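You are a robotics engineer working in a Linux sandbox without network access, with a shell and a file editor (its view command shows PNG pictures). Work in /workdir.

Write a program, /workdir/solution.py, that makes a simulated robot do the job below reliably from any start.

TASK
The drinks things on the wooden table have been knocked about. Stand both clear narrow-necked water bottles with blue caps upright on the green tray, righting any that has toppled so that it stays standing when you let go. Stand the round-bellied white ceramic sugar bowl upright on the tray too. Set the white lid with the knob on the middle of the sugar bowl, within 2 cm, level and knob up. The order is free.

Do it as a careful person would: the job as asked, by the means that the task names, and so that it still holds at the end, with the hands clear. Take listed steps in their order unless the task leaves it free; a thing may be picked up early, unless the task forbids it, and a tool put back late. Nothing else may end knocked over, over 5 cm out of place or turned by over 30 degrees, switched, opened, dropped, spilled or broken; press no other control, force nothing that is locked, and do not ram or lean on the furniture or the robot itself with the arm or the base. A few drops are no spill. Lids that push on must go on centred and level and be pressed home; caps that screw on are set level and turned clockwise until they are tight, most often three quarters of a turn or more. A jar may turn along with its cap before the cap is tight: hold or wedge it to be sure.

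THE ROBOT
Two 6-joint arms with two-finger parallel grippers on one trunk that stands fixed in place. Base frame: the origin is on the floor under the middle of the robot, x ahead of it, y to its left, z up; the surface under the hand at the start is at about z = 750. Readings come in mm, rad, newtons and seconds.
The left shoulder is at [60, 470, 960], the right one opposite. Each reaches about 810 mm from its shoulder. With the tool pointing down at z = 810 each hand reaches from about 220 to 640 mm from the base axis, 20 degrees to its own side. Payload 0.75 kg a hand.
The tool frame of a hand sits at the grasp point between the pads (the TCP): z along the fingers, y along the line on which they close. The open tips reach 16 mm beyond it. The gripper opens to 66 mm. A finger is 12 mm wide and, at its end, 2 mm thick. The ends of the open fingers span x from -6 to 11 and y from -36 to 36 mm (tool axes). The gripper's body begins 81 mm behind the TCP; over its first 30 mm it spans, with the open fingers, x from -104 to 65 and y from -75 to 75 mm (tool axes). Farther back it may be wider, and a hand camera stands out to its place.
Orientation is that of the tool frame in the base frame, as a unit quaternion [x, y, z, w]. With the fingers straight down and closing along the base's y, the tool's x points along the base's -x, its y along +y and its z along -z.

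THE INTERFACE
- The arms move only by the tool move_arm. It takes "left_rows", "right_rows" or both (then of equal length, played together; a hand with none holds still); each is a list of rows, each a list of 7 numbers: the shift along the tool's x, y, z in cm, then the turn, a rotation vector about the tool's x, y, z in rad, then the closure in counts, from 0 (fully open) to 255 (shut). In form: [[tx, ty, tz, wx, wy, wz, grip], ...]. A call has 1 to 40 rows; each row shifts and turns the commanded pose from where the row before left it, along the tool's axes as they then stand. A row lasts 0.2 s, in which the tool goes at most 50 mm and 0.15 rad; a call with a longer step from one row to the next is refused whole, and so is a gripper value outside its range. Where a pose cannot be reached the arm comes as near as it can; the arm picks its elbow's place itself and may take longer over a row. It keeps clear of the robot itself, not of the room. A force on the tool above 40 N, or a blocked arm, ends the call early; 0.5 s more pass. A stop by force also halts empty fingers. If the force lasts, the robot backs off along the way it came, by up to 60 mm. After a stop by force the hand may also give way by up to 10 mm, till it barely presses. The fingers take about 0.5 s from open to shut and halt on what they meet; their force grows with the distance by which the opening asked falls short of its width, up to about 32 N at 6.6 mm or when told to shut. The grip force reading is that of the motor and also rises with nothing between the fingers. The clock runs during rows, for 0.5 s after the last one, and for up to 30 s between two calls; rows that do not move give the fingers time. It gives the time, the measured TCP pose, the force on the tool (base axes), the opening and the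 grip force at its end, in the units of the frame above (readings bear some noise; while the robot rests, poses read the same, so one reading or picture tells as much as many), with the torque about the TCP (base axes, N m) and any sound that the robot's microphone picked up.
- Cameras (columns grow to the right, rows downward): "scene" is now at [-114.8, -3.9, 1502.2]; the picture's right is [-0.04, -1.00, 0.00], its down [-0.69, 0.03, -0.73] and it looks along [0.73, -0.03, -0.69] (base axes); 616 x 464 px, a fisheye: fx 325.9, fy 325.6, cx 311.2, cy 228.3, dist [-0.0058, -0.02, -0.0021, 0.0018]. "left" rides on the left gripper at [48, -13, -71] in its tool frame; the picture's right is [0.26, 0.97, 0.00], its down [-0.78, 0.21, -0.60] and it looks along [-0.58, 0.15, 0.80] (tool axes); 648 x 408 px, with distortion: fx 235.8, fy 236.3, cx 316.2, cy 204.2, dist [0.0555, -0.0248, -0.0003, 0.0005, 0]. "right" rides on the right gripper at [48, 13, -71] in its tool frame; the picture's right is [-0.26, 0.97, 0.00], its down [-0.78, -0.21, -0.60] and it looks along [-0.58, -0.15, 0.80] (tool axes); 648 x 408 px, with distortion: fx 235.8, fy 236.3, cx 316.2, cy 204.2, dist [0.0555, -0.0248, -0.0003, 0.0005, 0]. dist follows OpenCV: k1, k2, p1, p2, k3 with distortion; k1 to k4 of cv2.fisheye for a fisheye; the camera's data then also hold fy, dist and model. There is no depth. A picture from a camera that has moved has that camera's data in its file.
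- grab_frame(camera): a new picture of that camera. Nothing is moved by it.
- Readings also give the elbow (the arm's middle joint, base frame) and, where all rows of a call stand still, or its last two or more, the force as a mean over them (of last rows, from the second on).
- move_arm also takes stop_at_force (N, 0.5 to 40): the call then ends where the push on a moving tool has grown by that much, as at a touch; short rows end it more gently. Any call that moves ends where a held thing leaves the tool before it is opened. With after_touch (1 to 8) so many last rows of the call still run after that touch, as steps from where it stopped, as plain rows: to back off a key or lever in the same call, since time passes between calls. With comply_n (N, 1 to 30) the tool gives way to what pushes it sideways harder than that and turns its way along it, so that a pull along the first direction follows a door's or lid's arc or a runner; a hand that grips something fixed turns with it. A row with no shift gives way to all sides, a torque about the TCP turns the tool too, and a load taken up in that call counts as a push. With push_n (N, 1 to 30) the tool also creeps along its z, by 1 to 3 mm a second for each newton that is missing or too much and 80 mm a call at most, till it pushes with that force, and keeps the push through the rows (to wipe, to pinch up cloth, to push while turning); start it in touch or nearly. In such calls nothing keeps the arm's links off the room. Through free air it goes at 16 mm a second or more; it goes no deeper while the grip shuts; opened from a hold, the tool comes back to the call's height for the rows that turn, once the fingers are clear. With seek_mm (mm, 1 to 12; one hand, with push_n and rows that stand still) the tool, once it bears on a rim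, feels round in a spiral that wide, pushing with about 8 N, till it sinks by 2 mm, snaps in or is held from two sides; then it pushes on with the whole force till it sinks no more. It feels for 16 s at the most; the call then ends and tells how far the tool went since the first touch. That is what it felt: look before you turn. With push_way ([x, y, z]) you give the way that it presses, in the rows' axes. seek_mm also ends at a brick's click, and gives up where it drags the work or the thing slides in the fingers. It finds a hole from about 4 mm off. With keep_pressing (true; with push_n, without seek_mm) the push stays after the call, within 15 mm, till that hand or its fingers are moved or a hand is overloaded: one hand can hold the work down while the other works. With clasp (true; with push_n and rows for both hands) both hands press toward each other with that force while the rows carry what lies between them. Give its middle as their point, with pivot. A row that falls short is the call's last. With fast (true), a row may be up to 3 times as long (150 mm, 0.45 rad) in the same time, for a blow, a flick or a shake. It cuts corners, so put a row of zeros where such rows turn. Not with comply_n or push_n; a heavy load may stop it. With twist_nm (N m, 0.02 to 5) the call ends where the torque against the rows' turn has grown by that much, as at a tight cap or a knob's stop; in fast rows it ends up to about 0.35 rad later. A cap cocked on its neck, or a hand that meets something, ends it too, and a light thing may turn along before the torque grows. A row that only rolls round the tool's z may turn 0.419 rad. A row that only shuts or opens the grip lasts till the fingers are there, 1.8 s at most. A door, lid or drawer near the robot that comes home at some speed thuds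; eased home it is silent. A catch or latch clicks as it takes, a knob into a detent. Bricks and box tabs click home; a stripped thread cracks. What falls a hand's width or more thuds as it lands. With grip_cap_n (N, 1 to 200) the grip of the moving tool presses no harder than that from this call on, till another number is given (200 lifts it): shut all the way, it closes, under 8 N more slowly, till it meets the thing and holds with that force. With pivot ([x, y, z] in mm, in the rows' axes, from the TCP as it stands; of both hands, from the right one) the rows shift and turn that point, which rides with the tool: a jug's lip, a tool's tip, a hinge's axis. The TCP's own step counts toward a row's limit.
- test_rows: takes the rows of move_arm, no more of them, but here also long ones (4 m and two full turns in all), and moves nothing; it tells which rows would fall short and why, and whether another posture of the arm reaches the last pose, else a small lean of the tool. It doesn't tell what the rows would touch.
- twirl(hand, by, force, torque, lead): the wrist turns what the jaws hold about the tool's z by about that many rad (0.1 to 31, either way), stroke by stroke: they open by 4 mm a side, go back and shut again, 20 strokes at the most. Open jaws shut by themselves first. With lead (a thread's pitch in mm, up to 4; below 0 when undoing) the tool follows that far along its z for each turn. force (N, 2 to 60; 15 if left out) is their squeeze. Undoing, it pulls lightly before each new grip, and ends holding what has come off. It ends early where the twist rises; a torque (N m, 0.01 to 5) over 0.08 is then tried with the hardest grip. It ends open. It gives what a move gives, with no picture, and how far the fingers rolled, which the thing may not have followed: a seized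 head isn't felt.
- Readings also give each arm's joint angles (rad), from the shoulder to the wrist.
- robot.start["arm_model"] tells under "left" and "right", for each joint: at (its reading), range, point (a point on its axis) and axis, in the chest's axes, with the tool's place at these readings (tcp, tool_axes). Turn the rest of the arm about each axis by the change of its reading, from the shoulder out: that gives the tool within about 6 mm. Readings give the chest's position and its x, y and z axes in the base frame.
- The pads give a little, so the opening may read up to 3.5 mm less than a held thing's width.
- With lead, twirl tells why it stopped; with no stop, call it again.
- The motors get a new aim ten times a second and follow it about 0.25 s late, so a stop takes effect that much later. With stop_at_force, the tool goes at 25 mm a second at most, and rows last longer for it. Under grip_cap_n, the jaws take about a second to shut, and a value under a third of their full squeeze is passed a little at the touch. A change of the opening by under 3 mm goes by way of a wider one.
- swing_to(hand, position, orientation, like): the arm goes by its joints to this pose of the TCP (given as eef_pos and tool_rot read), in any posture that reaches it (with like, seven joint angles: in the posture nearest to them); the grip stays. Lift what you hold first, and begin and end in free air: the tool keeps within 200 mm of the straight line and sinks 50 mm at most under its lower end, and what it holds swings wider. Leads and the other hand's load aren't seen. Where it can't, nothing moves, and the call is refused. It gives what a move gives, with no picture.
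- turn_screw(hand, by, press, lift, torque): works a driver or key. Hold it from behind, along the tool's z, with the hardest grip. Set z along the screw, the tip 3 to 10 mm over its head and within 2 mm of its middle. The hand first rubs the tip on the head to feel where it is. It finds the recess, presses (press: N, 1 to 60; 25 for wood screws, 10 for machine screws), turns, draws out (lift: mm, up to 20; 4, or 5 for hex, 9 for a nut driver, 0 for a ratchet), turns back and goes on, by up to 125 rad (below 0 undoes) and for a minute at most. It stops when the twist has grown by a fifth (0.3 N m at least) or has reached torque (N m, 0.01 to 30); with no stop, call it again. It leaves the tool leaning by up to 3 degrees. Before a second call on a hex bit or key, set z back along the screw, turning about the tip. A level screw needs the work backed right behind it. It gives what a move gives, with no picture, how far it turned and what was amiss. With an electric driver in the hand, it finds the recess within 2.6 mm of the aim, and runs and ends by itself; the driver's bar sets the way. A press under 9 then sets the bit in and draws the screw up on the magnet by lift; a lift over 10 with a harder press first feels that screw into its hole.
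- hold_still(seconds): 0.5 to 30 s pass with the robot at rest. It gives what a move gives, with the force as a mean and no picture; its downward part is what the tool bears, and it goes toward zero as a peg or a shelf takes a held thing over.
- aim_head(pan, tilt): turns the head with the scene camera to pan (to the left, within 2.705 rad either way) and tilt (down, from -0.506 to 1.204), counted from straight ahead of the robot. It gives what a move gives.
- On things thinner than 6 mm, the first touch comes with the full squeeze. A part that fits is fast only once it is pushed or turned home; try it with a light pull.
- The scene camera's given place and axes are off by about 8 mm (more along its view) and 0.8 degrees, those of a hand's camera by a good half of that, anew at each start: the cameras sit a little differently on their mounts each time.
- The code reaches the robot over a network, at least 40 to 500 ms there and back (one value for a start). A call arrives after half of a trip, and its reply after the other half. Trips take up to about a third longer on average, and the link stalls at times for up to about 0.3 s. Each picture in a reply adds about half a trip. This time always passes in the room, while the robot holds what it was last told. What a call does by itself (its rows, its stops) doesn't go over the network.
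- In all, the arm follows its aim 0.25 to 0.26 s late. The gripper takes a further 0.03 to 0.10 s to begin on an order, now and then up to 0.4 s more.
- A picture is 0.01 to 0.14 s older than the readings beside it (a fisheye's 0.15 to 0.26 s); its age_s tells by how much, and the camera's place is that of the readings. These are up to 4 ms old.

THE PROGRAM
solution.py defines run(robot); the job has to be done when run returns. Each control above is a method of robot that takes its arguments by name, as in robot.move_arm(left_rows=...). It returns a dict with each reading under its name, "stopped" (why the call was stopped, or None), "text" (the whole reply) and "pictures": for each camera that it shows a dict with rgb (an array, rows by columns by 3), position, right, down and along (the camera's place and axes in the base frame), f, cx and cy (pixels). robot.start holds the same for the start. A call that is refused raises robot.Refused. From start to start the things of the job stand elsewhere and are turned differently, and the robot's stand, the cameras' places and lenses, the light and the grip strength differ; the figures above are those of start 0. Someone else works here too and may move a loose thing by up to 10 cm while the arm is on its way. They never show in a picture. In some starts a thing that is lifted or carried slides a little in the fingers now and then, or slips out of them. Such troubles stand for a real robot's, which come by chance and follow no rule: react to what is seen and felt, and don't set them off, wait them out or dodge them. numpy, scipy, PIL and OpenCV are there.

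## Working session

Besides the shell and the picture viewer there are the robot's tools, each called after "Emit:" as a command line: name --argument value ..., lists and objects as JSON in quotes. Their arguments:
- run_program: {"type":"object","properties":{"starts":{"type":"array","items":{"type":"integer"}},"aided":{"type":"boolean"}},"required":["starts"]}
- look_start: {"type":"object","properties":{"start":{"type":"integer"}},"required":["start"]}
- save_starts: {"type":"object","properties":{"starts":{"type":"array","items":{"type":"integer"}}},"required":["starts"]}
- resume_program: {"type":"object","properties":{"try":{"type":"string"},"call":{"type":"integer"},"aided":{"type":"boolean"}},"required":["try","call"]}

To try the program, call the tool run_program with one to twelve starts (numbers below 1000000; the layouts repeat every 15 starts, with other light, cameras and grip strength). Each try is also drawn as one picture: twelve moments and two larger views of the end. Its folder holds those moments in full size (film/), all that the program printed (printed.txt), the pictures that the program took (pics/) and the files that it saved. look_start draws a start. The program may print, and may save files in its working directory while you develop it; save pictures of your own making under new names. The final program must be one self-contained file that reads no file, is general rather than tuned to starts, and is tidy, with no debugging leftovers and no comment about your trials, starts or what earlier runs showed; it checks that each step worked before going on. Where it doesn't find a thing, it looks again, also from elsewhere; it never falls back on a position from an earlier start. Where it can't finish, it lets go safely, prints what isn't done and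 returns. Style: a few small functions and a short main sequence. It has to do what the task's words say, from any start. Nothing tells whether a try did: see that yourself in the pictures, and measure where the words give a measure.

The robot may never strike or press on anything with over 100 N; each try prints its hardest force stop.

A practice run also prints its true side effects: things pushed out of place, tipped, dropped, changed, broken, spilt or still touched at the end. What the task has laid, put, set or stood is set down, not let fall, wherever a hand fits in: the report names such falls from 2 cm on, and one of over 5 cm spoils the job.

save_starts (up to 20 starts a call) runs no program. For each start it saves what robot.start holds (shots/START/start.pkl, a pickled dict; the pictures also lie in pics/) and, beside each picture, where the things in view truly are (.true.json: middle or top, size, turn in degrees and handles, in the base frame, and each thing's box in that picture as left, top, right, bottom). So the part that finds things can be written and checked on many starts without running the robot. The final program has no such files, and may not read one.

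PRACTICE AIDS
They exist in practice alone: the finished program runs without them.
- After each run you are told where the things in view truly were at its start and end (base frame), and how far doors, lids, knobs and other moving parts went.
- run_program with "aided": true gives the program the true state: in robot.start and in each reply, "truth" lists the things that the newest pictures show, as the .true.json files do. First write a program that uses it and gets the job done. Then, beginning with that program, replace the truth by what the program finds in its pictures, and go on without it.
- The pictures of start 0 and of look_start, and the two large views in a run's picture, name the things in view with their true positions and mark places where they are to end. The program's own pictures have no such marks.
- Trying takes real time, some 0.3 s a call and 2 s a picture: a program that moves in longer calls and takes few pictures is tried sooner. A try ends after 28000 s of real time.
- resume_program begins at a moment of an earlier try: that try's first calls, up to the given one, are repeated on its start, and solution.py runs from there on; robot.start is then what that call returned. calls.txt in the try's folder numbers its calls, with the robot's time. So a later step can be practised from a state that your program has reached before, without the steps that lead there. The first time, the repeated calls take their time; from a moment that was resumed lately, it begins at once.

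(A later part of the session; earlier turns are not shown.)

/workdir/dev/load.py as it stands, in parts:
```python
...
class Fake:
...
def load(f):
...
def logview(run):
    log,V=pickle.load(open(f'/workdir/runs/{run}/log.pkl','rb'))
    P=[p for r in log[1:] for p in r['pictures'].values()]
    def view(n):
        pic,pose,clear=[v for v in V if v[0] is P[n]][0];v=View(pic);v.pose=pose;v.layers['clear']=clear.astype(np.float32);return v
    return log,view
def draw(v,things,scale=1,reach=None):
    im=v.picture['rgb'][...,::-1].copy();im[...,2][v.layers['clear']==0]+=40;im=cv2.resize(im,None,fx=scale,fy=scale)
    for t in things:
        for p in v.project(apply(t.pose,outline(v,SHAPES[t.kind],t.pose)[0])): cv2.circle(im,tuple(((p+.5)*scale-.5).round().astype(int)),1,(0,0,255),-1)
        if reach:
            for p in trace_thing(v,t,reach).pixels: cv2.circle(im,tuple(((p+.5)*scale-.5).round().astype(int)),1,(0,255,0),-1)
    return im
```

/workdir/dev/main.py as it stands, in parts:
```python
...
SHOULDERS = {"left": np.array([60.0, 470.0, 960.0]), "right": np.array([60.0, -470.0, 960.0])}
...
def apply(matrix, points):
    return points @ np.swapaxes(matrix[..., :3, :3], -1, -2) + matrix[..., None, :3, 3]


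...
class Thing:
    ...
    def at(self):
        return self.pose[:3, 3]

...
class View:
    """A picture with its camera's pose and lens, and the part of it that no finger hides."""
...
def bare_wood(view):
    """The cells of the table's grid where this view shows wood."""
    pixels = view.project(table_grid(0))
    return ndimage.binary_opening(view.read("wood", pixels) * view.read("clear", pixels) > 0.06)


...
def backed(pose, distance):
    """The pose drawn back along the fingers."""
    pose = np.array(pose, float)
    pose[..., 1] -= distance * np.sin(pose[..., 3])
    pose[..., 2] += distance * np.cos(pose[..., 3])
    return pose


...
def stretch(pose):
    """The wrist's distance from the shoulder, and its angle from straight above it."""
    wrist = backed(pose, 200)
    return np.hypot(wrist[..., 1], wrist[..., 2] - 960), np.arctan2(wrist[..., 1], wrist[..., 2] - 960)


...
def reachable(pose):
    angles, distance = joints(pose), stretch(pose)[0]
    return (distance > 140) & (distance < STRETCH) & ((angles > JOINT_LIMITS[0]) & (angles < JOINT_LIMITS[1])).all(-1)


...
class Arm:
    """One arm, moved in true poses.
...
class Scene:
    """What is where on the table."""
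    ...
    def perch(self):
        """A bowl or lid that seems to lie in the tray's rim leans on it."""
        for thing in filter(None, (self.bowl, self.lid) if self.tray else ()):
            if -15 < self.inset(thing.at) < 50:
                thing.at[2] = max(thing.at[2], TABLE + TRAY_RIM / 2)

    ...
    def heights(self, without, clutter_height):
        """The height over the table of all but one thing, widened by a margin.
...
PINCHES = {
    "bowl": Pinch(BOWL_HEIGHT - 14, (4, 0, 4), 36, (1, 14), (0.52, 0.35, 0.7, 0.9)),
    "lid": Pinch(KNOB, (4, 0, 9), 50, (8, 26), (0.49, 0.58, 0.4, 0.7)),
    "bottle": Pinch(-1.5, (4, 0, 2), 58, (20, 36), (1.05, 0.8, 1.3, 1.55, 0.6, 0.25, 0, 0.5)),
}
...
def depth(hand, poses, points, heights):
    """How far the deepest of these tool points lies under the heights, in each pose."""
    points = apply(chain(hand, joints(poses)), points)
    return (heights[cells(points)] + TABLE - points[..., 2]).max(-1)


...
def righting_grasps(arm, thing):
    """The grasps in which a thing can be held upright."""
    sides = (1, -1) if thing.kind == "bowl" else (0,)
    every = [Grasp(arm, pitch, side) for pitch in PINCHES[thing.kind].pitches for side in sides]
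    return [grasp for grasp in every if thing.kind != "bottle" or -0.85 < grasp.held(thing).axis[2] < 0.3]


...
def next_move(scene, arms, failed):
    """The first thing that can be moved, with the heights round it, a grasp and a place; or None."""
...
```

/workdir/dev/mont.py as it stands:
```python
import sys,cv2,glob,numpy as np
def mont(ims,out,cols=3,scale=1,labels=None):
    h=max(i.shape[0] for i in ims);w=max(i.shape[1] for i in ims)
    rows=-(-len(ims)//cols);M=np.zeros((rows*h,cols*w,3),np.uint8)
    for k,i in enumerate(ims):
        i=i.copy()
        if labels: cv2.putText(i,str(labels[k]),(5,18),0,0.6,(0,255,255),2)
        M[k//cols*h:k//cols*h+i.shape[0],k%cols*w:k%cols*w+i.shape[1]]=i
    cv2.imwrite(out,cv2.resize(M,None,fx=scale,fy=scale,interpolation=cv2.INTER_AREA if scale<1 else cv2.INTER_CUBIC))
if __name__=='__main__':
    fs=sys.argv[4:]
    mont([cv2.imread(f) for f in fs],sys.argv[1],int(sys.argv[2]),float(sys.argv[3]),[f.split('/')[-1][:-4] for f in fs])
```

```bash
cd /workdir; awk '/^move bottle right pitch 0(.25|.5| )/{p=1} p{print} /^survey/{p=0}' runs/027_start507/out.txt | cut -c1-120; sed -n '330,445p' runs/026_start507/calls.txt | awk '{printf "%s:%s:%s ",$1,$2,substr($4,1,1)}'; echo; ls runs/026_start507/film
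```

```text
move bottle right pitch 0.25 side 0 to [310. 100. 750.]
  see bottle [-1.9  5.2  0.9] 0.97 [  2.9 -56.9   1.4] err [-0.  -0.1 -0.1]
  see bottle [-0.6  2.1  2.6] 0.82 [  3.4 -56.9  -0.2] err [ 0.5 -0.8 -0.6]
  see bottle [-0.6  0.2 -1.7] 0.88 [  3.3 -56.9   0.1] err [ 1.2 -0.3  0.2]
  gripped 29.9 err [-0.5  2.1  1.1]
    carry 29.9 [-0.6  0.2  0.1] F [ -1.   1. -14.] D 379.0 sag 0
    carry 29.9 [-0.3  1.3  1.2] F [-10.  -9.   8.] D 388.0 sag 0
    carry 29.9 [ 0.3 -3.8 -3.1] F [-11.  -8.   4.] D 403.0 sag 0
    carry 29.9 [-2.4 -0.6 -2.3] F [-12.  -9.   4.] D 423.0 sag 0
    carry 29.9 [-3.  -1.7 -1. ] F [-13. -11.   3.] D 443.0 sag 0
    carry 30.0 [-0.6 -1.1 -1. ] F [-12. -14.   1.] D 461.0 sag 0
    carry 29.9 [-0.7  0.3 -2.4] F [-10. -10.   0.] D 474.0 sag 0
    carry 29.9 [ 2.   0.3 -5. ] F [ 2.  4. -9.] D 477.0 sag 0
    carry 30.0 [-2.5 -2.1 -6.4] F [14. 19. -9.] D 470.0 sag 0
    carry 30.0 [ 2.3  0.3 -5.6] F [ 11.  21. -12.] D 452.0 sag 0
    carry 30.0 [-0.7 -0.7  4.8] F [  9.  19. -11.] D 426.0 sag 0
  pivot -5 79.0 57.0
  tray [-1.5 -4.7  0. ] 0.64 0.6232372333560494
    down [-3.5 -4.4 -2.2  0.2  5.6] [1.6 0.3 5.6]
    released [ 0.9 -0.5 -0.8]
survey tray[649, 204, 750]0.67 bowl[620, 332, 750]0.99 lid[620, 332, 808]inf bottle[313, 112, 960]0.95 bottle[586, 194, 
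330:675.7:m 331:680.7:m 332:685.9:m 333:686.9:m 334:688.1:m 335:689.1:m 336:690.1:m 337:690.2:g 338:692.6:m 339:693.6:m 340:694.6:m 341:695.6:m 342:696.6:m 343:697.6:m 344:698.6:m 345:699.6:m 346:700.8:m 347:700.9:g 348:702.9:m 349:704.1:m 350:705.1:m 351:706.0:m 352:707.0:m 353:708.0:m 354:708.1:g 355:709.2:m 356:710.7:m 357:711.7:m 358:712.7:m 359:714.9:m 360:717.0:m 361:719.0:m 362:721.1:m 363:723.2:m 364:725.2:m 365:727.2:m 366:729.4:m 367:731.8:m 368:734.4:m 369:735.8:m 370:736.9:a 371:737.0:g 372:738.1:a 373:738.2:g 374:739.8:m 375:741.0:m 376:742.1:m 377:743.3:m 378:744.4:m 379:745.7:m 380:746.8:m 381:748.0:m 382:749.0:m 383:750.2:m 384:751.3:m 385:751.9:m 386:760.5:m 387:769.1:m 388:770.3:m 389:771.7:m 390:772.7:m 391:773.7:m 392:774.6:m 393:775.6:m 394:776.6:m 395:777.6:m 396:778.4:m 397:780.0:m 398:781.0:m 399:788.0:m 400:796.6:m 401:802.4:m 402:803.4:m 403:804.5:a 404:804.6:g 405:807.2:m 406:815.8:m 407:821.1:m 408:826.2:m 409:827.4:m 410:828.6:m 411:829.5:m 412:829.6:g 413:832.1:m 414:832.2:g 415:834.2:m 416:834.3:g 417:835.4:m 418:836.9:m 419:837.9:m 420:838.9:m 421:841.1:m 422:843.0:m 423:845.0:m 424:847.1:m 425:849.3:m 426:851.5:m 427:853.5:m 428:855.7:m 429:858.1:m 430:860.7:m 431:861.9:m 432:862.9:a 433:863.0:g 434:864.2:a 435:864.2:g 436:865.3:m 437:866.4:m 438:867.8:m 439:869.2:m 440:870.2:m 441:871.1:m 442:872.5:m 443:873.9:m 444:875.4:m 445:883.7:m 
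00_0s.png
01_45s.png
02_102s.png
03_155s.png
04_229s.png
05_304s.png
06_454s.png
07_604s.png
08_737s.png
09_805s.png
10_864s.png
11_917s.png
```

```bash
cd /workdir; cat > dev/t_force.py <<'E'
import re,glob,numpy as np
rows=[]
for f in sorted(glob.glob('/workdir/runs/02[3-9]*/out.txt')+glob.glob('/workdir/runs/01[78]*/out.txt')):
    cur=None
    for l in open(f):
        if l.startswith('move'): cur=l.split(); best=None; rows.append([f.split('/')[3],cur[1],cur[2],float(cur[4]),0,0,0,' '.join(cur[8:])])
        m=re.search(r'F \[(.*?)\] D (\S+)',l)
        if m:
            F=np.linalg.norm(np.array(m[1].split(),float)); 
            if F>rows[-1][4]: rows[-1][4:6]=[round(F),float(m[2])]
            rows[-1][6]=max(rows[-1][6],float(m[2]))
rows.sort(key=lambda r:-r[4])
for r in rows[:32]: print(*r)
print(len(rows))
E
python dev/t_force.py
```

```text
017_start122 bottle left 0.8 36 562.0 562.0 [710. 290. 754.]
018_start3 bottle left 0.8 35 561.0 561.0 [690. 230. 754.]
024_start402 bottle left 0.8 35 571.0 571.0 [700. 250. 754.]
024_start404 bottle left 0.8 34 558.0 558.0 [710. 280. 754.]
025_start407 bottle left 0.8 34 556.0 556.0 [710. 300. 754.]
025_start419 bottle left 0.8 34 557.0 557.0 [710. 280. 754.]
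017_start123 bottle left 0.8 33 560.0 560.0 [690. 230. 754.]
025_start408 bottle left 0.8 33 561.0 561.0 [690. 230. 754.]
024_start401 bottle right 0.25 32 521.0 532.0 [310. 160. 750.]
025_start408 bottle left 0.8 32 554.0 554.0 [600. 70. 754.]
018_start4 bottle left 0.8 31 522.0 528.0 [580. 390. 754.]
023_start304 bottle right 0.8 31 557.0 557.0 [280. 170. 750.]
024_start403 bottle right 0.8 31 556.0 556.0 [280. 170. 750.]
025_start409 bottle right 0.8 31 556.0 556.0 [280. 170. 750.]
025_start411 bottle left 0.8 31 555.0 555.0 [670. 190. 754.]
025_start411 bottle left 0.8 31 537.0 537.0 [570. 60. 754.]
025_start413 bottle right 0.8 31 554.0 554.0 [300. 160. 750.]
017_start124 bottle right 0.8 30 552.0 552.0 [270. 170. 750.]
018_start0 bottle right 0.8 30 549.0 549.0 [310. 150. 750.]
018_start2 bottle left 0.8 30 560.0 560.0 [710. 290. 754.]
023_start305 bottle right 0.8 30 552.0 552.0 [270. 170. 750.]
017_start121 bottle right 0.8 29 535.0 535.0 [300. 140. 750.]
018_start1 bottle right 0.8 29 544.0 544.0 [300. 150. 750.]
024_start401 bottle left 0.8 29 548.0 548.0 [640. 140. 754.]
025_start414 bottle left 0.8 29 543.0 543.0 [650. 170. 754.]
017_start120 bottle right 0.8 28 544.0 544.0 [300. 150. 750.]
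023_start304 bottle left 0.8 28 495.0 503.0 [630. 320. 754.]
024_start305 bottle left 0.8 28 514.0 519.0 [670. 300. 754.]
025_start406 bottle right 0.8 28 535.0 535.0 [300. 140. 750.]
025_start407 bottle right 0.8 28 509.0 509.0 [300. 110. 750.]
025_start410 bottle right 0.5 28 507.0 516.0 [290. 150. 750.]
025_start413 bottle left 0.8 28 560.0 560.0 [640. 120. 754.]
240
```

```bash
cd /workdir; cat > solution.py <<'E'
def run(robot):
    def show(r, tag):
        print(tag, r['clock'], r['right_eef_pos'], r['right_wrist_force'], r['right_torque'], r['right_joint angles'], r['right_opening'], (r.get('stopped') or '')[:60])
    show(robot.start, 'start')
    print(robot.start['text'][:400])
    show(robot.hold_still(seconds=1), 'still')
    from scipy.spatial.transform import Rotation
    import numpy as np
    r = robot.start
    for d in ([0,0,.4],[0,0,.4],[0,0,.4],[0,0,-.4],[0,0,-.4],[0,0,-.4],[0,0,-.4],[0,0,-.4],[0,0,-.4]):
        t = Rotation.from_quat(r['right_tool_rot']).inv().apply(d)
        r = robot.move_arm(right_rows=[[*t,0,0,0,255],[0,0,0,0,0,0,255]]); show(r, str(d[2]))
E
cat runs/026_start507/pics/$(ls runs/026_start507/pics | grep scene.json | sort -n | tail -1) | cut -c1-200; head -3 runs/026_start507/calls.txt
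```

```text
{"position": [-128.1, 0.1, 1487.9], "right": [0.0004, -1.0, 0.0], "down": [-0.8129, -0.0003, -0.5825], "along": [0.5825, 0.0002, -0.8129], "f": 325.9, "cx": 311.2, "cy": 228.3, "fy": 325.6, "dist": [-
1 5.0 s move_arm
2 13.0 s move_arm
3 21.6 s move_arm
```

Emit:
resume_program --try "026_start507" --call 375

```text
start 507: the program ran to its end; ended at 752 s after 10 calls; force stops 1, the hardest at 40 N; side effects: water bottle/cap is still touched; picture: runs/028_start507/film.png
truly, at the start (base frame, mm): water bottle middle [347.0, -49.0, 781.0], turned 3.0 degrees; canteen tray top [660.0, 206.0, 754.0], turned -105.0 degrees; water bottle middle [305.0, -133.0, 856.0], turned -105.0 degrees; sugar bowl middle [274.0, 417.0, 782.0], turned 68.0 degrees; sugar bowl lid middle [351.0, 98.0, 768.0], turned -90.0 degrees; lid middle [305.0, -133.0, 960.0], turned -105.0 degrees; lid middle [352.0, -153.0, 781.0], turned 3.0 degrees; cup lid middle [478.0, -190.0, 765.0], turned -68.0 degrees; cup lid middle [478.0, -190.0, 759.0], turned 75.0 degrees; cup lid middle [481.0, -252.0, 782.0], turned -161.0 degrees; cup lid middle [609.0, -133.0, 765.0], turned -143.0 degrees; paper cup middle [270.0, 540.0, 805.0], turned -110.0 degrees; cup lid middle [609.0, -133.0, 759.0], turned 141.0 degrees; cup lid middle [567.0, -216.0, 771.0], turned -166.0 degrees; cup lid middle [478.0, -285.0, 759.0], turned 123.0 degrees; cup lid middle [582.0, -274.0, 799.0], turned -157.0 degrees
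truly, at the end (base frame, mm): water bottle middle [309.0, 195.0, 880.0], turned 75.0 degrees; water bottle middle [613.0, 212.0, 860.0], turned -66.0 degrees; sugar bowl middle [627.0, 333.0, 786.0], turned 73.0 degrees; sugar bowl lid middle [627.0, 332.0, 830.0], turned -53.0 degrees; lid middle [308.0, 188.0, 983.0], turned 75.0 degrees; lid middle [613.0, 212.0, 964.0], turned -66.0 degrees; paper cup middle [270.0, 540.0, 805.0], turned -110.0 degrees; small basket lid middle [500.0, 746.0, 1036.0], turned -88.0 degrees; small lidded basket middle [500.0, 746.0, 992.0], turned -88.0 degrees; medium basket lid middle [500.0, 738.0, 948.0], turned -94.0 degrees; paper cup middle [250.0, 700.0, 805.0], turned -90.0 degrees; medium lidded basket middle [500.0, 738.0, 898.0], turned -94.0 degrees; near box clip middle [624.0, 602.0, 911.0], turned to -0.0 degrees (shut 0.0, open 100.0); canteen tray middle [660.0, 206.0, 761.0], turned -105.0 degrees; large basket lid middle [500.0, 730.0, 849.0], turned -87.0 degrees
truly, parts that move: near box clip turns from 0 (shut) to 100 (open) degrees: -0 at the start, -0 to -0 on the way, -0 at the end
start 741.0 [293.4, 190.8, 979.9] [11.5, 30.7, -16.3] [-0.39, 0.07, -0.03] [1.229, 0.705, 0.0, 1.368, -0.028, -0.377, 0.098] 29.8 
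clock: 741.0
left_eef_pos: [303.0, 478.1, 1138.7]
left_tool_rot: [0.008, 0.991, 0.014, 0.13]
left_wrist_force: [1.8, -1.0, 3.1]
left_torque: [-0.02, 0.29, 0.05]
left_opening: 65.7
left_grasp_force: 0.1
left_joint angles: [-0.016, -0.52, 0.0, 1.815, -0.021, 1.583, -0.035]
left_elbow: [-39.5, 468.8, 1250.7]
right_eef_pos: [293.4, 190.8, 979.9]
right_tool_rot: [-0.413, 0.627, 0.404, 0.524]
right_wris
still 742.5 [293.2, 190.6, 980.4] [10.7, 29.6, -15.6] [-0.4, 0.09, -0.01] [1.229, 0.703, 0.0, 1.37, -0.028, -0.377, 0.098] 30.0 
0.4 743.7 [293.1, 190.4, 980.0] [9.9, 24.6, -19.2] [0.39, -0.18, -0.02] [1.229, 0.703, 0.0, 1.37, -0.026, -0.374, 0.096] 30.0 
0.4 744.7 [293.1, 190.0, 978.9] [8.3, 21.3, -21.3] [0.41, -0.15, -0.04] [1.229, 0.702, 0.0, 1.372, -0.024, -0.365, 0.096] 30.0 
0.4 745.6 [290.8, 190.6, 977.5] [7.3, 19.1, -23.1] [0.32, -0.18, 0.02] [1.232, 0.702, 0.0, 1.37, -0.017, -0.353, 0.089] 30.0 
-0.4 746.6 [290.8, 190.8, 978.4] [6.2, 15.7, -19.6] [-0.21, 0.12, -0.03] [1.232, 0.7, 0.0, 1.37, -0.017, -0.353, 0.089] 29.8 
-0.4 747.6 [290.7, 190.9, 980.6] [7.1, 19.7, -17.6] [-0.55, 0.12, 0.0] [1.232, 0.7, 0.0, 1.368, -0.019, -0.36, 0.091] 29.8 
-0.4 748.6 [290.6, 191.2, 982.7] [6.7, 18.0, -14.2] [-0.51, 0.27, -0.05] [1.234, 0.698, 0.0, 1.368, -0.019, -0.368, 0.091] 29.8 
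-0.4 749.6 [290.5, 191.4, 987.2] [7.4, 20.4, -12.6] [-0.52, 0.15, 0.01] [1.234, 0.695, 0.0, 1.368, -0.021, -0.377, 0.093] 29.8 
-0.4 750.6 [290.7, 191.6, 990.5] [7.9, 17.8, -8.8] [-0.55, 0.15, 0.05] [1.234, 0.693, 0.0, 1.37, -0.021, -0.387, 0.093] 29.4 
-0.4 751.6 [290.6, 191.2, 991.7] [8.7, 21.1, -7.1] [-0.53, 0.16, 0.02] [1.234, 0.693, 0.0, 1.372, -0.016, -0.398, 0.089] 29.4
```

```bash
cd /workdir; cat > solution.py <<'E'
def run(robot):
    def show(r, tag):
        print(tag, r['clock'], r['right_eef_pos'], r['right_wrist_force'], r['right_joint angles'], (r.get('stopped') or '')[:60])
    show(robot.start, 'start')
    print([l for l in robot.start['text'].splitlines() if not l.startswith(('left', 'right', 'chest', 'head'))])
    show(robot.hold_still(seconds=1), 'still')
    show(robot.move_arm(right_rows=[[0,0,0,0,0,0,255]]*2), 'zero')
    show(robot.move_arm(right_rows=[[0,0,0.01,0,0,0,255]]*2), 'tiny')
    show(robot.hold_still(seconds=3), 'still')
E
sed -n 360,384p runs/026_start507/calls.txt | tr '\n' ';'
```

```text
360 717.0 s move_arm;361 719.0 s move_arm;362 721.1 s move_arm;363 723.2 s move_arm;364 725.2 s move_arm;365 727.2 s move_arm;366 729.4 s move_arm;367 731.8 s move_arm;368 734.4 s move_arm;369 735.8 s move_arm;370 736.9 s aim_head;371 737.0 s grab_frame;372 738.1 s aim_head;373 738.2 s grab_frame;374 739.8 s move_arm;375 741.0 s move_arm;376 742.1 s move_arm;377 743.3 s move_arm;378 744.4 s move_arm;379 745.7 s move_arm;380 746.8 s move_arm;381 748.0 s move_arm;382 749.0 s move_arm;383 750.2 s move_arm;384 751.3 s move_arm;
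```

Emit:
resume_program --try "026_start507" --call 374

```text
start 507: the program ran to its end; ended at 747 s after 4 calls; force stops 1, the hardest at 40 N; side effects: water bottle/cap is still touched; picture: runs/029_start507/film.png
truly, at the start (base frame, mm): water bottle middle [347.0, -49.0, 781.0], turned 3.0 degrees; canteen tray top [660.0, 206.0, 754.0], turned -105.0 degrees; water bottle middle [305.0, -133.0, 856.0], turned -105.0 degrees; sugar bowl middle [274.0, 417.0, 782.0], turned 68.0 degrees; sugar bowl lid middle [351.0, 98.0, 768.0], turned -90.0 degrees; lid middle [305.0, -133.0, 960.0], turned -105.0 degrees; lid middle [352.0, -153.0, 781.0], turned 3.0 degrees; cup lid middle [478.0, -190.0, 765.0], turned -68.0 degrees; cup lid middle [478.0, -190.0, 759.0], turned 75.0 degrees; cup lid middle [481.0, -252.0, 782.0], turned -161.0 degrees; cup lid middle [609.0, -133.0, 765.0], turned -143.0 degrees; paper cup middle [270.0, 540.0, 805.0], turned -110.0 degrees; cup lid middle [609.0, -133.0, 759.0], turned 141.0 degrees; cup lid middle [567.0, -216.0, 771.0], turned -166.0 degrees; cup lid middle [478.0, -285.0, 759.0], turned 123.0 degrees; cup lid middle [582.0, -274.0, 799.0], turned -157.0 degrees
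truly, at the end (base frame, mm): water bottle middle [310.0, 187.0, 859.0], turned 73.0 degrees; water bottle middle [613.0, 212.0, 860.0], turned -66.0 degrees; sugar bowl middle [627.0, 333.0, 786.0], turned 73.0 degrees; sugar bowl lid middle [627.0, 332.0, 830.0], turned -53.0 degrees; lid middle [311.0, 186.0, 963.0], turned 73.0 degrees; lid middle [613.0, 212.0, 964.0], turned -66.0 degrees; paper cup middle [270.0, 540.0, 805.0], turned -110.0 degrees; small basket lid middle [500.0, 746.0, 1036.0], turned -88.0 degrees; small lidded basket middle [500.0, 746.0, 992.0], turned -88.0 degrees; medium basket lid middle [500.0, 738.0, 948.0], turned -94.0 degrees; paper cup middle [250.0, 700.0, 805.0], turned -90.0 degrees; canteen tray middle [660.0, 206.0, 761.0], turned -105.0 degrees; medium lidded basket middle [500.0, 738.0, 898.0], turned -94.0 degrees; near box clip middle [624.0, 602.0, 911.0], turned to -0.0 degrees (shut 0.0, open 100.0); large basket lid middle [500.0, 730.0, 849.0], turned -87.0 degrees
truly, parts that move: near box clip turns from 0 (shut) to 100 (open) degrees: -0 at the start, -0 to -0 on the way, -0 at the end
start 739.8 [294.7, 189.9, 973.8] [-1.1, -3.9, -2.4] [1.229, 0.707, 0.0, 1.367, -0.009, -0.349, 0.077] stopped in row 3 (right hand): the force on the tool passed 
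['clock: 739.8', 'stops so far: 1, the hardest at 40 N', 'stopped in row 3 (right hand): the force on the tool passed its limit at 40 N (the readings are from after the stop); the commanded pose is now the measured one']
still 741.3 [294.5, 189.7, 973.4] [-1.1, -3.3, -0.7] [1.229, 0.707, 0.0, 1.368, -0.009, -0.347, 0.077] 
zero 742.3 [294.5, 189.7, 973.1] [-0.3, -3.8, -2.4] [1.229, 0.709, 0.0, 1.368, -0.009, -0.347, 0.077] 
tiny 743.3 [294.4, 189.7, 972.6] [-0.5, -1.3, -2.8] [1.229, 0.709, 0.0, 1.368, -0.009, -0.347, 0.077] 
still 746.9 [294.4, 189.6, 971.7] [1.6, 3.0, -0.4] [1.229, 0.709, 0.0, 1.37, -0.007, -0.349, 0.073]
```

```bash
cd /workdir; cp solution.py dev/probe.py; cp dev/final_v2.py solution.py
```

```text
(no output)
```

```bash
cd /workdir; cat >> dev/t_force.py <<'E'
print()
for p in (0.8,1.05,1.3,1.55):
    R=[r for r in rows if r[1]=='bottle' and r[2]=='left' and r[3]==p and r[4]]
    print(p,len(R),sorted((int(np.hypot(float(r[7][1:].split()[0])-60,float(r[7][1:].split()[1])-470)),r[4]) for r in R)[-14:])
E
python dev/t_force.py | tail -4; cat > dev/t_507.py <<'E'
from load import *
import json,os
from PIL import Image
log,view=logview('027_start507');rb=Fake();rb.start=log[0];A=[Arm(rb,h) for h in SHOULDERS]
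v0=view(7); err=np.linalg.inv(View(v0.picture).pose)@v0.pose
wood=np.any([bare_wood(view(k)) for k in range(1,7)],0)
f=sorted(glob.glob('/workdir/runs/026_start507/pics/*_scene.png'),key=lambda f:int(os.path.basename(f).split('_')[0]))[-1]
p=json.load(open(f[:-3]+'json')); p['rgb']=np.array(Image.open(f).convert('RGB')); v=View(p); v.pose=v.pose@err
sc=Scene(v,wood); sc.perch()
print([(t.kind,t.at.round().tolist(),(t.axis*100).round().tolist()) for t in sc.things])
m=next_move(sc,A,{k:[] for k in PINCHES}); print(m and (m[0].kind,m[2].arm.hand,m[2].pitch,m[3]))
t=[b for b in sc.bottles if not b.upright][0]; H=sc.heights(t,55)
for a in A:
    for g in righting_grasps(a,t):
        pose=g.pose(t); way=np.array([backed(pose,d) for d in np.linspace(0,90,4)])
        print(a.hand,g.pitch,pose,reachable(way),stretch(way)[0],depth(a.hand,way,PINCHES['bottle'].hand,H))
im=draw(v,[sc.tray]+sc.things,3)[150:750,450:1250]; cv2.imwrite('/workdir/v/a.png',im)
E
cd dev; python t_507.py
```

```text
0.8 58 [(666, 27), (667, 29), (671, 31), (671, 34), (672, 32), (674, 30), (674, 33), (674, 33), (674, 35), (674, 36), (676, 35), (677, 28), (677, 34), (677, 34)]
1.05 0 []
1.3 12 [(684, 25), (694, 23), (694, 24), (694, 26), (696, 25), (702, 24), (703, 23), (708, 27), (710, 18), (711, 26), (711, 26), (720, 27)]
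1.55 0 []
[('bowl', [622.0, 331.0, 750.0], [-0.0, 0.0, 100.0]), ('lid', [622.0, 331.0, 808.0], [0.0, 0.0, 100.0]), ('bottle', [606.0, 211.0, 959.0], [0.0, 0.0, 100.0]), ('bottle', [574.0, 117.0, 782.0], [97.0, -24.0, 0.0])]
None
left 0.25 [ -0.6 625.6 784.9   0.2  -0.4] [False False False False] [576.5 570.7 566.5 563.9] [104.8  75.8  46.7  17.6]
left 0 [ -0.6 626.3 784.    0.   -0.4] [False False False False] [626.7 628.6 631.9 636.6] [101.9  73.3  45.   17.2]
right 0.6 [  0.8 780.  784.5   0.6   1.2] [False False False False] [667.2 650.3 634.4 619.6] [ 17.9  -4.8 -28.6 -53.5]
right 0.25 [  0.8 781.1 784.4   0.2   1.1] [False False False False] [731.9 725.7 720.8 717.1] [  0.6 -23.6 -48.1 -72.9]
right 0 [  0.8 781.7 784.    0.    1.1] [False False False False] [782.1 783.6 786.2 790. ] [-12.9 -35.9 -58.7 -81.3]
right 0.5 [  0.8 780.4 784.5   0.5   1.1] [False False False False] [684.5 670.6 657.8 646.2] [ 16.9  -6.7 -31.3 -56.7]
```

View /workdir/v/a.png

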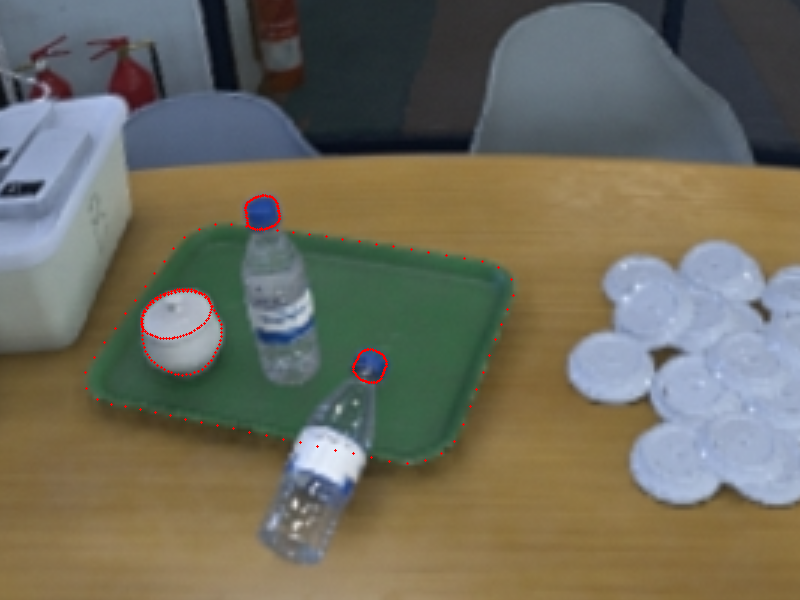

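```bash
cd /workdir; ls; wc -l src/*; cat dev/mk.sh; cat src/a_head.py src/b_things.py src/e_arm.py
```

```text
__pycache__
dev
pics
runs
shots
solution.py
src
start0
v
   78 src/a_head.py
   76 src/b_things.py
  142 src/c_vision.py
  100 src/d_find.py
  198 src/e_arm.py
  100 src/f_calibrate.py
   99 src/g_scene.py
  196 src/h_plan.py
  185 src/i_handle.py
   53 src/j_main.py
 1227 total
#!/bin/bash
cd /workdir; cat src/[a-z]_*.py > dev/main.py
if [ "$1" = final ]; then grep -v '#DBG' dev/main.py > solution.py; else cat dev/main.py dev/hook.py > solution.py; fi
"""Stand both water bottles and the sugar bowl on the tray, and put the lid on the bowl.

Things are found by fitting their known outlines to the pictures. The same outlines calibrate the
cameras and the joints at the start. Each round surveys the table and moves one thing.
Lengths are in mm, angles in rad, places in the base frame.
"""
from contextlib import suppress
from dataclasses import dataclass, replace

import cv2
import numpy as np
from scipy import ndimage
from scipy.spatial.transform import Rotation

TABLE = 750.0
UP = np.array([0.0, 0.0, 1.0])
SHOULDERS = {"left": np.array([60.0, 470.0, 960.0]), "right": np.array([60.0, -470.0, 960.0])}


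class Trouble(Exception):
    """A step did not work; the table has to be surveyed again."""


# ---------------------------------------------------------------- geometry

def turn(vector):
    vector = np.asarray(vector, float)
    return Rotation.from_rotvec(vector.reshape(-1, 3)).as_matrix().reshape(*vector.shape, 3)


def unit(v):
    return v / (np.linalg.norm(v, axis=-1, keepdims=True) + 1e-9)


def distances(places, point):
    """Distances as seen from above."""
    return np.linalg.norm((places - point)[..., :2], axis=-1)


def frame(axes=np.eye(3), origin=(0, 0, 0)):
    matrix = np.tile(np.eye(4), (*axes.shape[:-2], 1, 1))
    matrix[..., :3, :3], matrix[..., :3, 3] = axes, origin
    return matrix


def nudge(six):
    """The frame of a shift and a rotation vector."""
    return frame(turn(six[3:]), six[:3])


def apply(matrix, points):
    return points @ np.swapaxes(matrix[..., :3, :3], -1, -2) + matrix[..., None, :3, 3]


def grid(*ranges):
    return np.stack(np.meshgrid(*ranges, indexing="ij"), -1).astype(float)


def hull_mask(shape, indices):
    """An array that is true within the convex hull of these (row, column) pairs."""
    hull = cv2.convexHull(indices.reshape(-1, 2)[:, ::-1].round().astype(np.int32))
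    return cv2.fillConvexPoly(np.zeros(shape, np.uint8), hull, 1) > 0


def solve(misfit, spread, guess, noise, rounds=3):
    """Robust least squares, with a prior of the given spread about zero."""
    x = np.array(guess, float)
    for _ in range(rounds):
        error = misfit(x)
        slopes = np.array([misfit(x + step) - error for step in np.diag(spread / 100)]).T * 100
        move = np.zeros(len(x))
        for _ in range(4):
            weighted = slopes.T / (noise ** 2 + (error + slopes @ move) ** 2) / 4
            move = -np.linalg.solve(weighted @ slopes + np.eye(len(x)), weighted @ error + x / spread)
        x += move * spread
    return x


# ---------------------------------------------------------------- the things

# Profiles are (radius, height) about a thing's origin: its foot, or the middle of a bottle's cap.
PROFILES = {
    "bowl": [(28.4, 0), (38.6, 16), (43, 26), (44.5, 33), (44, 40), (42, 46), (39.2, 62), (38.5, 65)],
    "lid": [(39.2, 8), (36.5, 11.3)],
    "bottle": [(15.6, -12), (14.9, 5), (13.8, 6.5)],
}
BODIES = {
    "bowl": [(28, 0), (39, 16), (44.5, 33), (39, 65)],
    "lid": [(32, 0), (39, 8), (10, 36)],
    "bottle": [(32, -209.5), (32, -175), (32, -140), (32, -105), (32, -75), (24, -45), (16, -20), (16, 6.5)],
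}
COLOURS = {"bowl": "white", "lid": "white", "bottle": "blue", "tray": "green"}
TRAY_HALF, TRAY_FLOOR, TRAY_RIM = np.array([215.0, 160.0]), 4.0, 22.0
BOWL_HEIGHT, LID_SEAT, KNOB = 65.0, 58.0, 31.5
CAP_HEIGHT, BOTTLE_RADIUS, LABEL = 209.5, 32.0, (97.0, 149.0)


def ring(radius, height, count=72):
    a = np.arange(count) * 2 * np.pi / count
    return np.c_[radius * np.cos(a), radius * np.sin(a), np.full(count, height)]


def tray_edge(inset, height):
    corners = ring(53 - inset, height)
    corners[:, :2] += np.where(corners[:, :2] > 0, 1, -1) * (TRAY_HALF - 53)
    return corners


SHAPES = {kind: np.vstack([ring(*circle) for circle in profile]) for kind, profile in PROFILES.items()}
SHAPES["tray"] = np.vstack([tray_edge(0, TRAY_RIM - 3), tray_edge(17, 2)])


@dataclass(eq=False)
class Thing:
    kind: str
    pose: np.ndarray
    score: float = 0.0

    @property
    def at(self):
        return self.pose[:3, 3]

    @property
    def axis(self):
        return self.pose[:3, 2]

    @property
    def upright(self):
        return self.axis[2] > 0.7

    @property
    def foot(self):
        return self.at + self.axis * BODIES[self.kind][0][1]

    @property
    def body(self):
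        """Rings of points on its surface, from the foot up."""
        return apply(self.pose, np.array([ring(*circle, 16) for circle in BODIES[self.kind]]))

    def within(self, outer):
        """The thing, given in this frame, in the frame outside it."""
        return replace(self, pose=outer @ self.pose)


def shifted(thing, six):
    """The thing after a shift and a turn about its origin, both along the base axes."""
    return replace(thing, pose=frame(turn(six[3:]) @ thing.pose[:3, :3], thing.at + six[:3]))


def lying(heading):
    """The axes of a bottle that lies with its cap toward this heading."""
    return turn(UP * heading) @ turn([0, np.pi / 2, 0])


# ---------------------------------------------------------------- the arms

# A pose is (heading, reach, height, pitch, roll) about the shoulder; at pitch 0 the fingers point down.
JOINT_AXES = np.eye(3)[[2, 1, 1, 2, 1, 2]]
LINKS = np.array([[0, 0, 0], [60, 0, 300], [0, 0, 300], [0, 0, 0], [0, 0, 0], [0, 0, 200]])
JOINT_LIMITS = np.array([[-2.5, -1.7, 0.1, -1, -1.7, -2.95], [2.5, 1.15, 2.95, 1, 2.1, 2.95]])
LEADS = np.radians([[-0.15, -0.8, -0.3, 0, -0.15, -0.2], [0.15, 0.4, 0.3, 0, 0.15, 0.2]])
NEAR_ENOUGH = np.radians([0.12, 0.12, 0.17, 1, 0.35, 0.6])
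PLAY = np.radians([0.3, 0.2, 0.2, 0.9, 0.4, 0.6])
OPEN, TRAVEL_HEIGHT = 66.2, 1100.0
STRETCH = 556.0  # in a straighter arm the joints' friction reads as a force that stops it
PARKED = np.array([0, 240, 1130, 0.2, 0])
FINGER = np.array([[10, 0, 15.6], [-0.5, 0, 15.6], [10, 2.5, 15.6], [-0.5, 2.5, 15.6], [17.9, 0, -20], [-7.7, 0, -20],
                   [17.9, 12, -20], [-7.7, 12, -20], [27, 0, -55], [-15, 0, -55], [27, 30, -55], [-15, 30, -55]])
FINGER_EDGES = np.array([[[17.87, 44.65, -20], [10.02, 31.6, 15.64]], [[10.02, 33, 15.64], [-0.53, 33, 15.64]],
                         [[-0.53, 33, 15.64], [-7.74, 33, -20]]])


def chain(hand, angles):
    """The tool's frame at these joint angles."""
    tool = frame(origin=SHOULDERS[hand])
    for angle, axis, link in zip(np.moveaxis(angles, -1, 0), JOINT_AXES, LINKS):
        tool = tool @ frame(turn(angle[..., None] * axis)) @ frame(origin=link)
    return tool


def backed(pose, distance):
    """The pose drawn back along the fingers."""
    pose = np.array(pose, float)
    pose[..., 1] -= distance * np.sin(pose[..., 3])
    pose[..., 2] += distance * np.cos(pose[..., 3])
    return pose


def lifted(pose, height):
    return pose + np.multiply.outer(height, [0, 0, 1, 0, 0])


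def apart(poses, pose):
    """About how far the hand goes from one pose to the others."""
    return np.linalg.norm((poses - pose) * [pose[1], 1, 1, 300, 300], axis=-1)


def stretch(pose):
    """The wrist's distance from the shoulder, and its angle from straight above it."""
    wrist = backed(pose, 200)
    return np.hypot(wrist[..., 1], wrist[..., 2] - 960), np.arctan2(wrist[..., 1], wrist[..., 2] - 960)


def joints(pose):
    """The joint angles of a pose, with the forearm not rolled."""
    distance, lean = stretch(pose)
    distance, upper, bend = np.clip(distance, 50, 602), np.hypot(60, 300), np.arctan2(60, 300)
    shoulder = lean - np.arccos((distance ** 2 + 60 ** 2) / (2 * upper * distance)) - bend
    forearm = lean + np.arccos((distance ** 2 - 60 ** 2) / (600 * distance))
    heading, _, _, pitch, roll = np.moveaxis(pose, -1, 0)
    return np.stack([heading, shoulder, forearm - shoulder, 0 * lean, np.pi - pitch - forearm, roll], -1)


def reachable(pose):
    angles, distance = joints(pose), stretch(pose)[0]
    return (distance > 140) & (distance < STRETCH) & ((angles > JOINT_LIMITS[0]) & (angles < JOINT_LIMITS[1])).all(-1)


def pose_for(hand, point, places, pitch, roll):
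    """The poses that bring a point, given in the tool's frame, to these places."""
    out, aside, up = turn([0, np.pi - pitch, 0]) @ turn(UP * roll) @ point
    x, y, _ = np.moveaxis(places - SHOULDERS[hand], -1, 0)
    ahead = np.sqrt(np.maximum(x * x + y * y - aside ** 2, 1))
    heading = np.arctan2(y, x) - np.arctan2(aside, ahead)
    return np.stack(np.broadcast_arrays(heading, ahead - out, places[..., 2] - up, pitch, roll), -1)


def raised(pose):
    """The pose at travel height, with the fingers pitched up as far as the reach asks."""
    options = np.linspace(pose, [*pose[:3], max(pose[3], 1.6), pose[4]], 30)
    options[:, 2] = max(pose[2], TRAVEL_HEIGHT)
    return options[np.maximum(stretch(options)[0], STRETCH - 10).argmin()]


class Arm:
    """One arm, moved in true poses.

    A joint trails its command by a lead that depends on the way it turns and is learnt on the go."""

    def __init__(self, robot, hand):
        self.robot, self.hand, self.grip = robot, hand, 0
        self.trail, self.sag = [], 0.0  # the way that the load has come, and how far it has sunk in the fingers
        self.offsets, self.mount = np.zeros(6), None
        self.leads, self.rising = LEADS.copy(), np.zeros(6, int)
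        self.note(robot.start)
        self.restart()

    def note(self, reply):
        mirror = -1 if self.hand == "left" else 1
        self.angles = np.delete(reply[f"{self.hand}_joint angles"], 2) * [mirror, 1, 1, mirror, 1, mirror]
        self.opening, self.push = reply[f"{self.hand}_opening"], reply[f"{self.hand}_wrist_force"][2]
        self.force = np.round(reply[f"{self.hand}_wrist_force"])  #DBG

    def restart(self):
        """Go on from where the arm stands."""
        self.pose, self.aim = self.reached, self.angles

    @property
    def holding(self):
        return self.grip == 255 and self.opening > 1

    @property
    def tool(self):
        return chain(self.hand, self.angles + self.offsets)

    @property
    def reached(self):
        x, y, z = self.tool[:3, 3] - SHOULDERS[self.hand]
        axes = turn(UP * -np.arctan2(y, x)) @ self.tool[:3, :3]
        pitch, roll = np.arctan2(axes[0, 2], -axes[2, 2]), np.arctan2(axes[1, 0], axes[1, 1])
        return np.array([np.arctan2(y, x), np.hypot(x, y), z + 960, pitch, roll])

    @property
    def error(self):
        """How far the tool is aside from, beyond and above the pose that is asked for."""
        return (self.reached - self.pose)[:3] * [self.pose[1], 1, 1]

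    def play(self, rows):
        for first in range(0, len(rows), 40):
            try:
                reply = self.robot.move_arm(**{f"{self.hand}_rows": rows[first:first + 40]})
            except self.robot.Refused as refusal:
                self.restart()
                raise Trouble(f"the {self.hand} arm refused a move: {refusal}")
            self.note(reply)
            if reply["stopped"] or any("out of reach" in key for key in reply):
                self.restart()
                raise Trouble(f"the {self.hand} arm stopped short: {reply['stopped'] or 'out of reach'}")

    def steer(self, path):
        """Pass through these poses, with a row or more to each."""
        rows, before = [], joints(self.reached)
        for goal in joints(path):
            moves = abs(goal - before) > NEAR_ENOUGH
            self.rising, before = np.where(moves, goal > before, self.rising), np.where(moves, goal, before)
            aim = goal - self.offsets + self.leads[self.rising, range(6)]
            count = int(abs(aim - self.aim) @ [20, 20, 14, 8, 8, 8]) + 1
            tools, self.aim = chain(self.hand, np.linspace(self.aim, aim, count + 1)), aim
            for step in np.linalg.inv(tools[:-1]) @ tools[1:]:
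                rows.append([*step[:3, 3] / 10, *Rotation.from_matrix(step[:3, :3]).as_rotvec(), self.grip])
        self.pose = path[-1]
        self.play(rows + [[0] * 6 + [self.grip]])

    def follow(self, path, retries=2):
        """Steer through free air, where a stop comes from the joints' friction, and learn the leads."""
        was_holding = self.holding
        try:
            self.steer(path)
        except Trouble as trouble:
            print("STOP", self.hand, self.pose, stretch(self.pose)[0].round(), str(trouble)[25:70])  #DBG
            if not retries or self.holding != was_holding:
                raise
            return self.follow(path[apart(path, self.pose).argmin():], retries - 1)
        self.trail += list(path)
        short = joints(self.pose) - joints(self.reached)
        self.leads[self.rising, range(6)] += (abs(short) > NEAR_ENOUGH) * np.clip(short, -0.02, 0.02)

    def move(self, pose, speed=40.0):
        """Go to a pose at about this many mm a row."""
        self.follow(np.linspace(self.pose, pose, int(apart(pose, self.pose) / speed) + 2)[1:])

    def settle(self, within=1.5):
        for _ in range(8):
            if np.linalg.norm(self.error) > within:
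                self.move(self.pose)

    def travel(self, pose):
        """Go to a pose over the top of everything."""
        for stop in (raised(self.pose), raised(pose), pose):
            if not np.allclose(stop, self.pose):
                self.move(stop)

    def set_fingers(self, opening, rows=1):
        grips = np.linspace(self.grip, 255 * (1 - opening / OPEN), rows + 1)[1:].round().astype(int).tolist()
        self.grip = grips[-1]
        self.play([[0] * 6 + [grip] for grip in grips])

    def snap(self):
        return View(self.robot.grab_frame(camera=self.hand)["pictures"][self.hand])

    def place_view(self, view, angles):
        """Give a view its true pose, and hide the fingers in it."""
        view.pose = self.mount
        for side in (-1, 1):
            view.hide((FINGER + [0, self.opening / 2, 0]) * [1, side, 1])
        view.pose = chain(self.hand, angles + self.offsets) @ self.mount
        return view

    def look(self):
        return self.place_view(self.snap(), self.angles)
```

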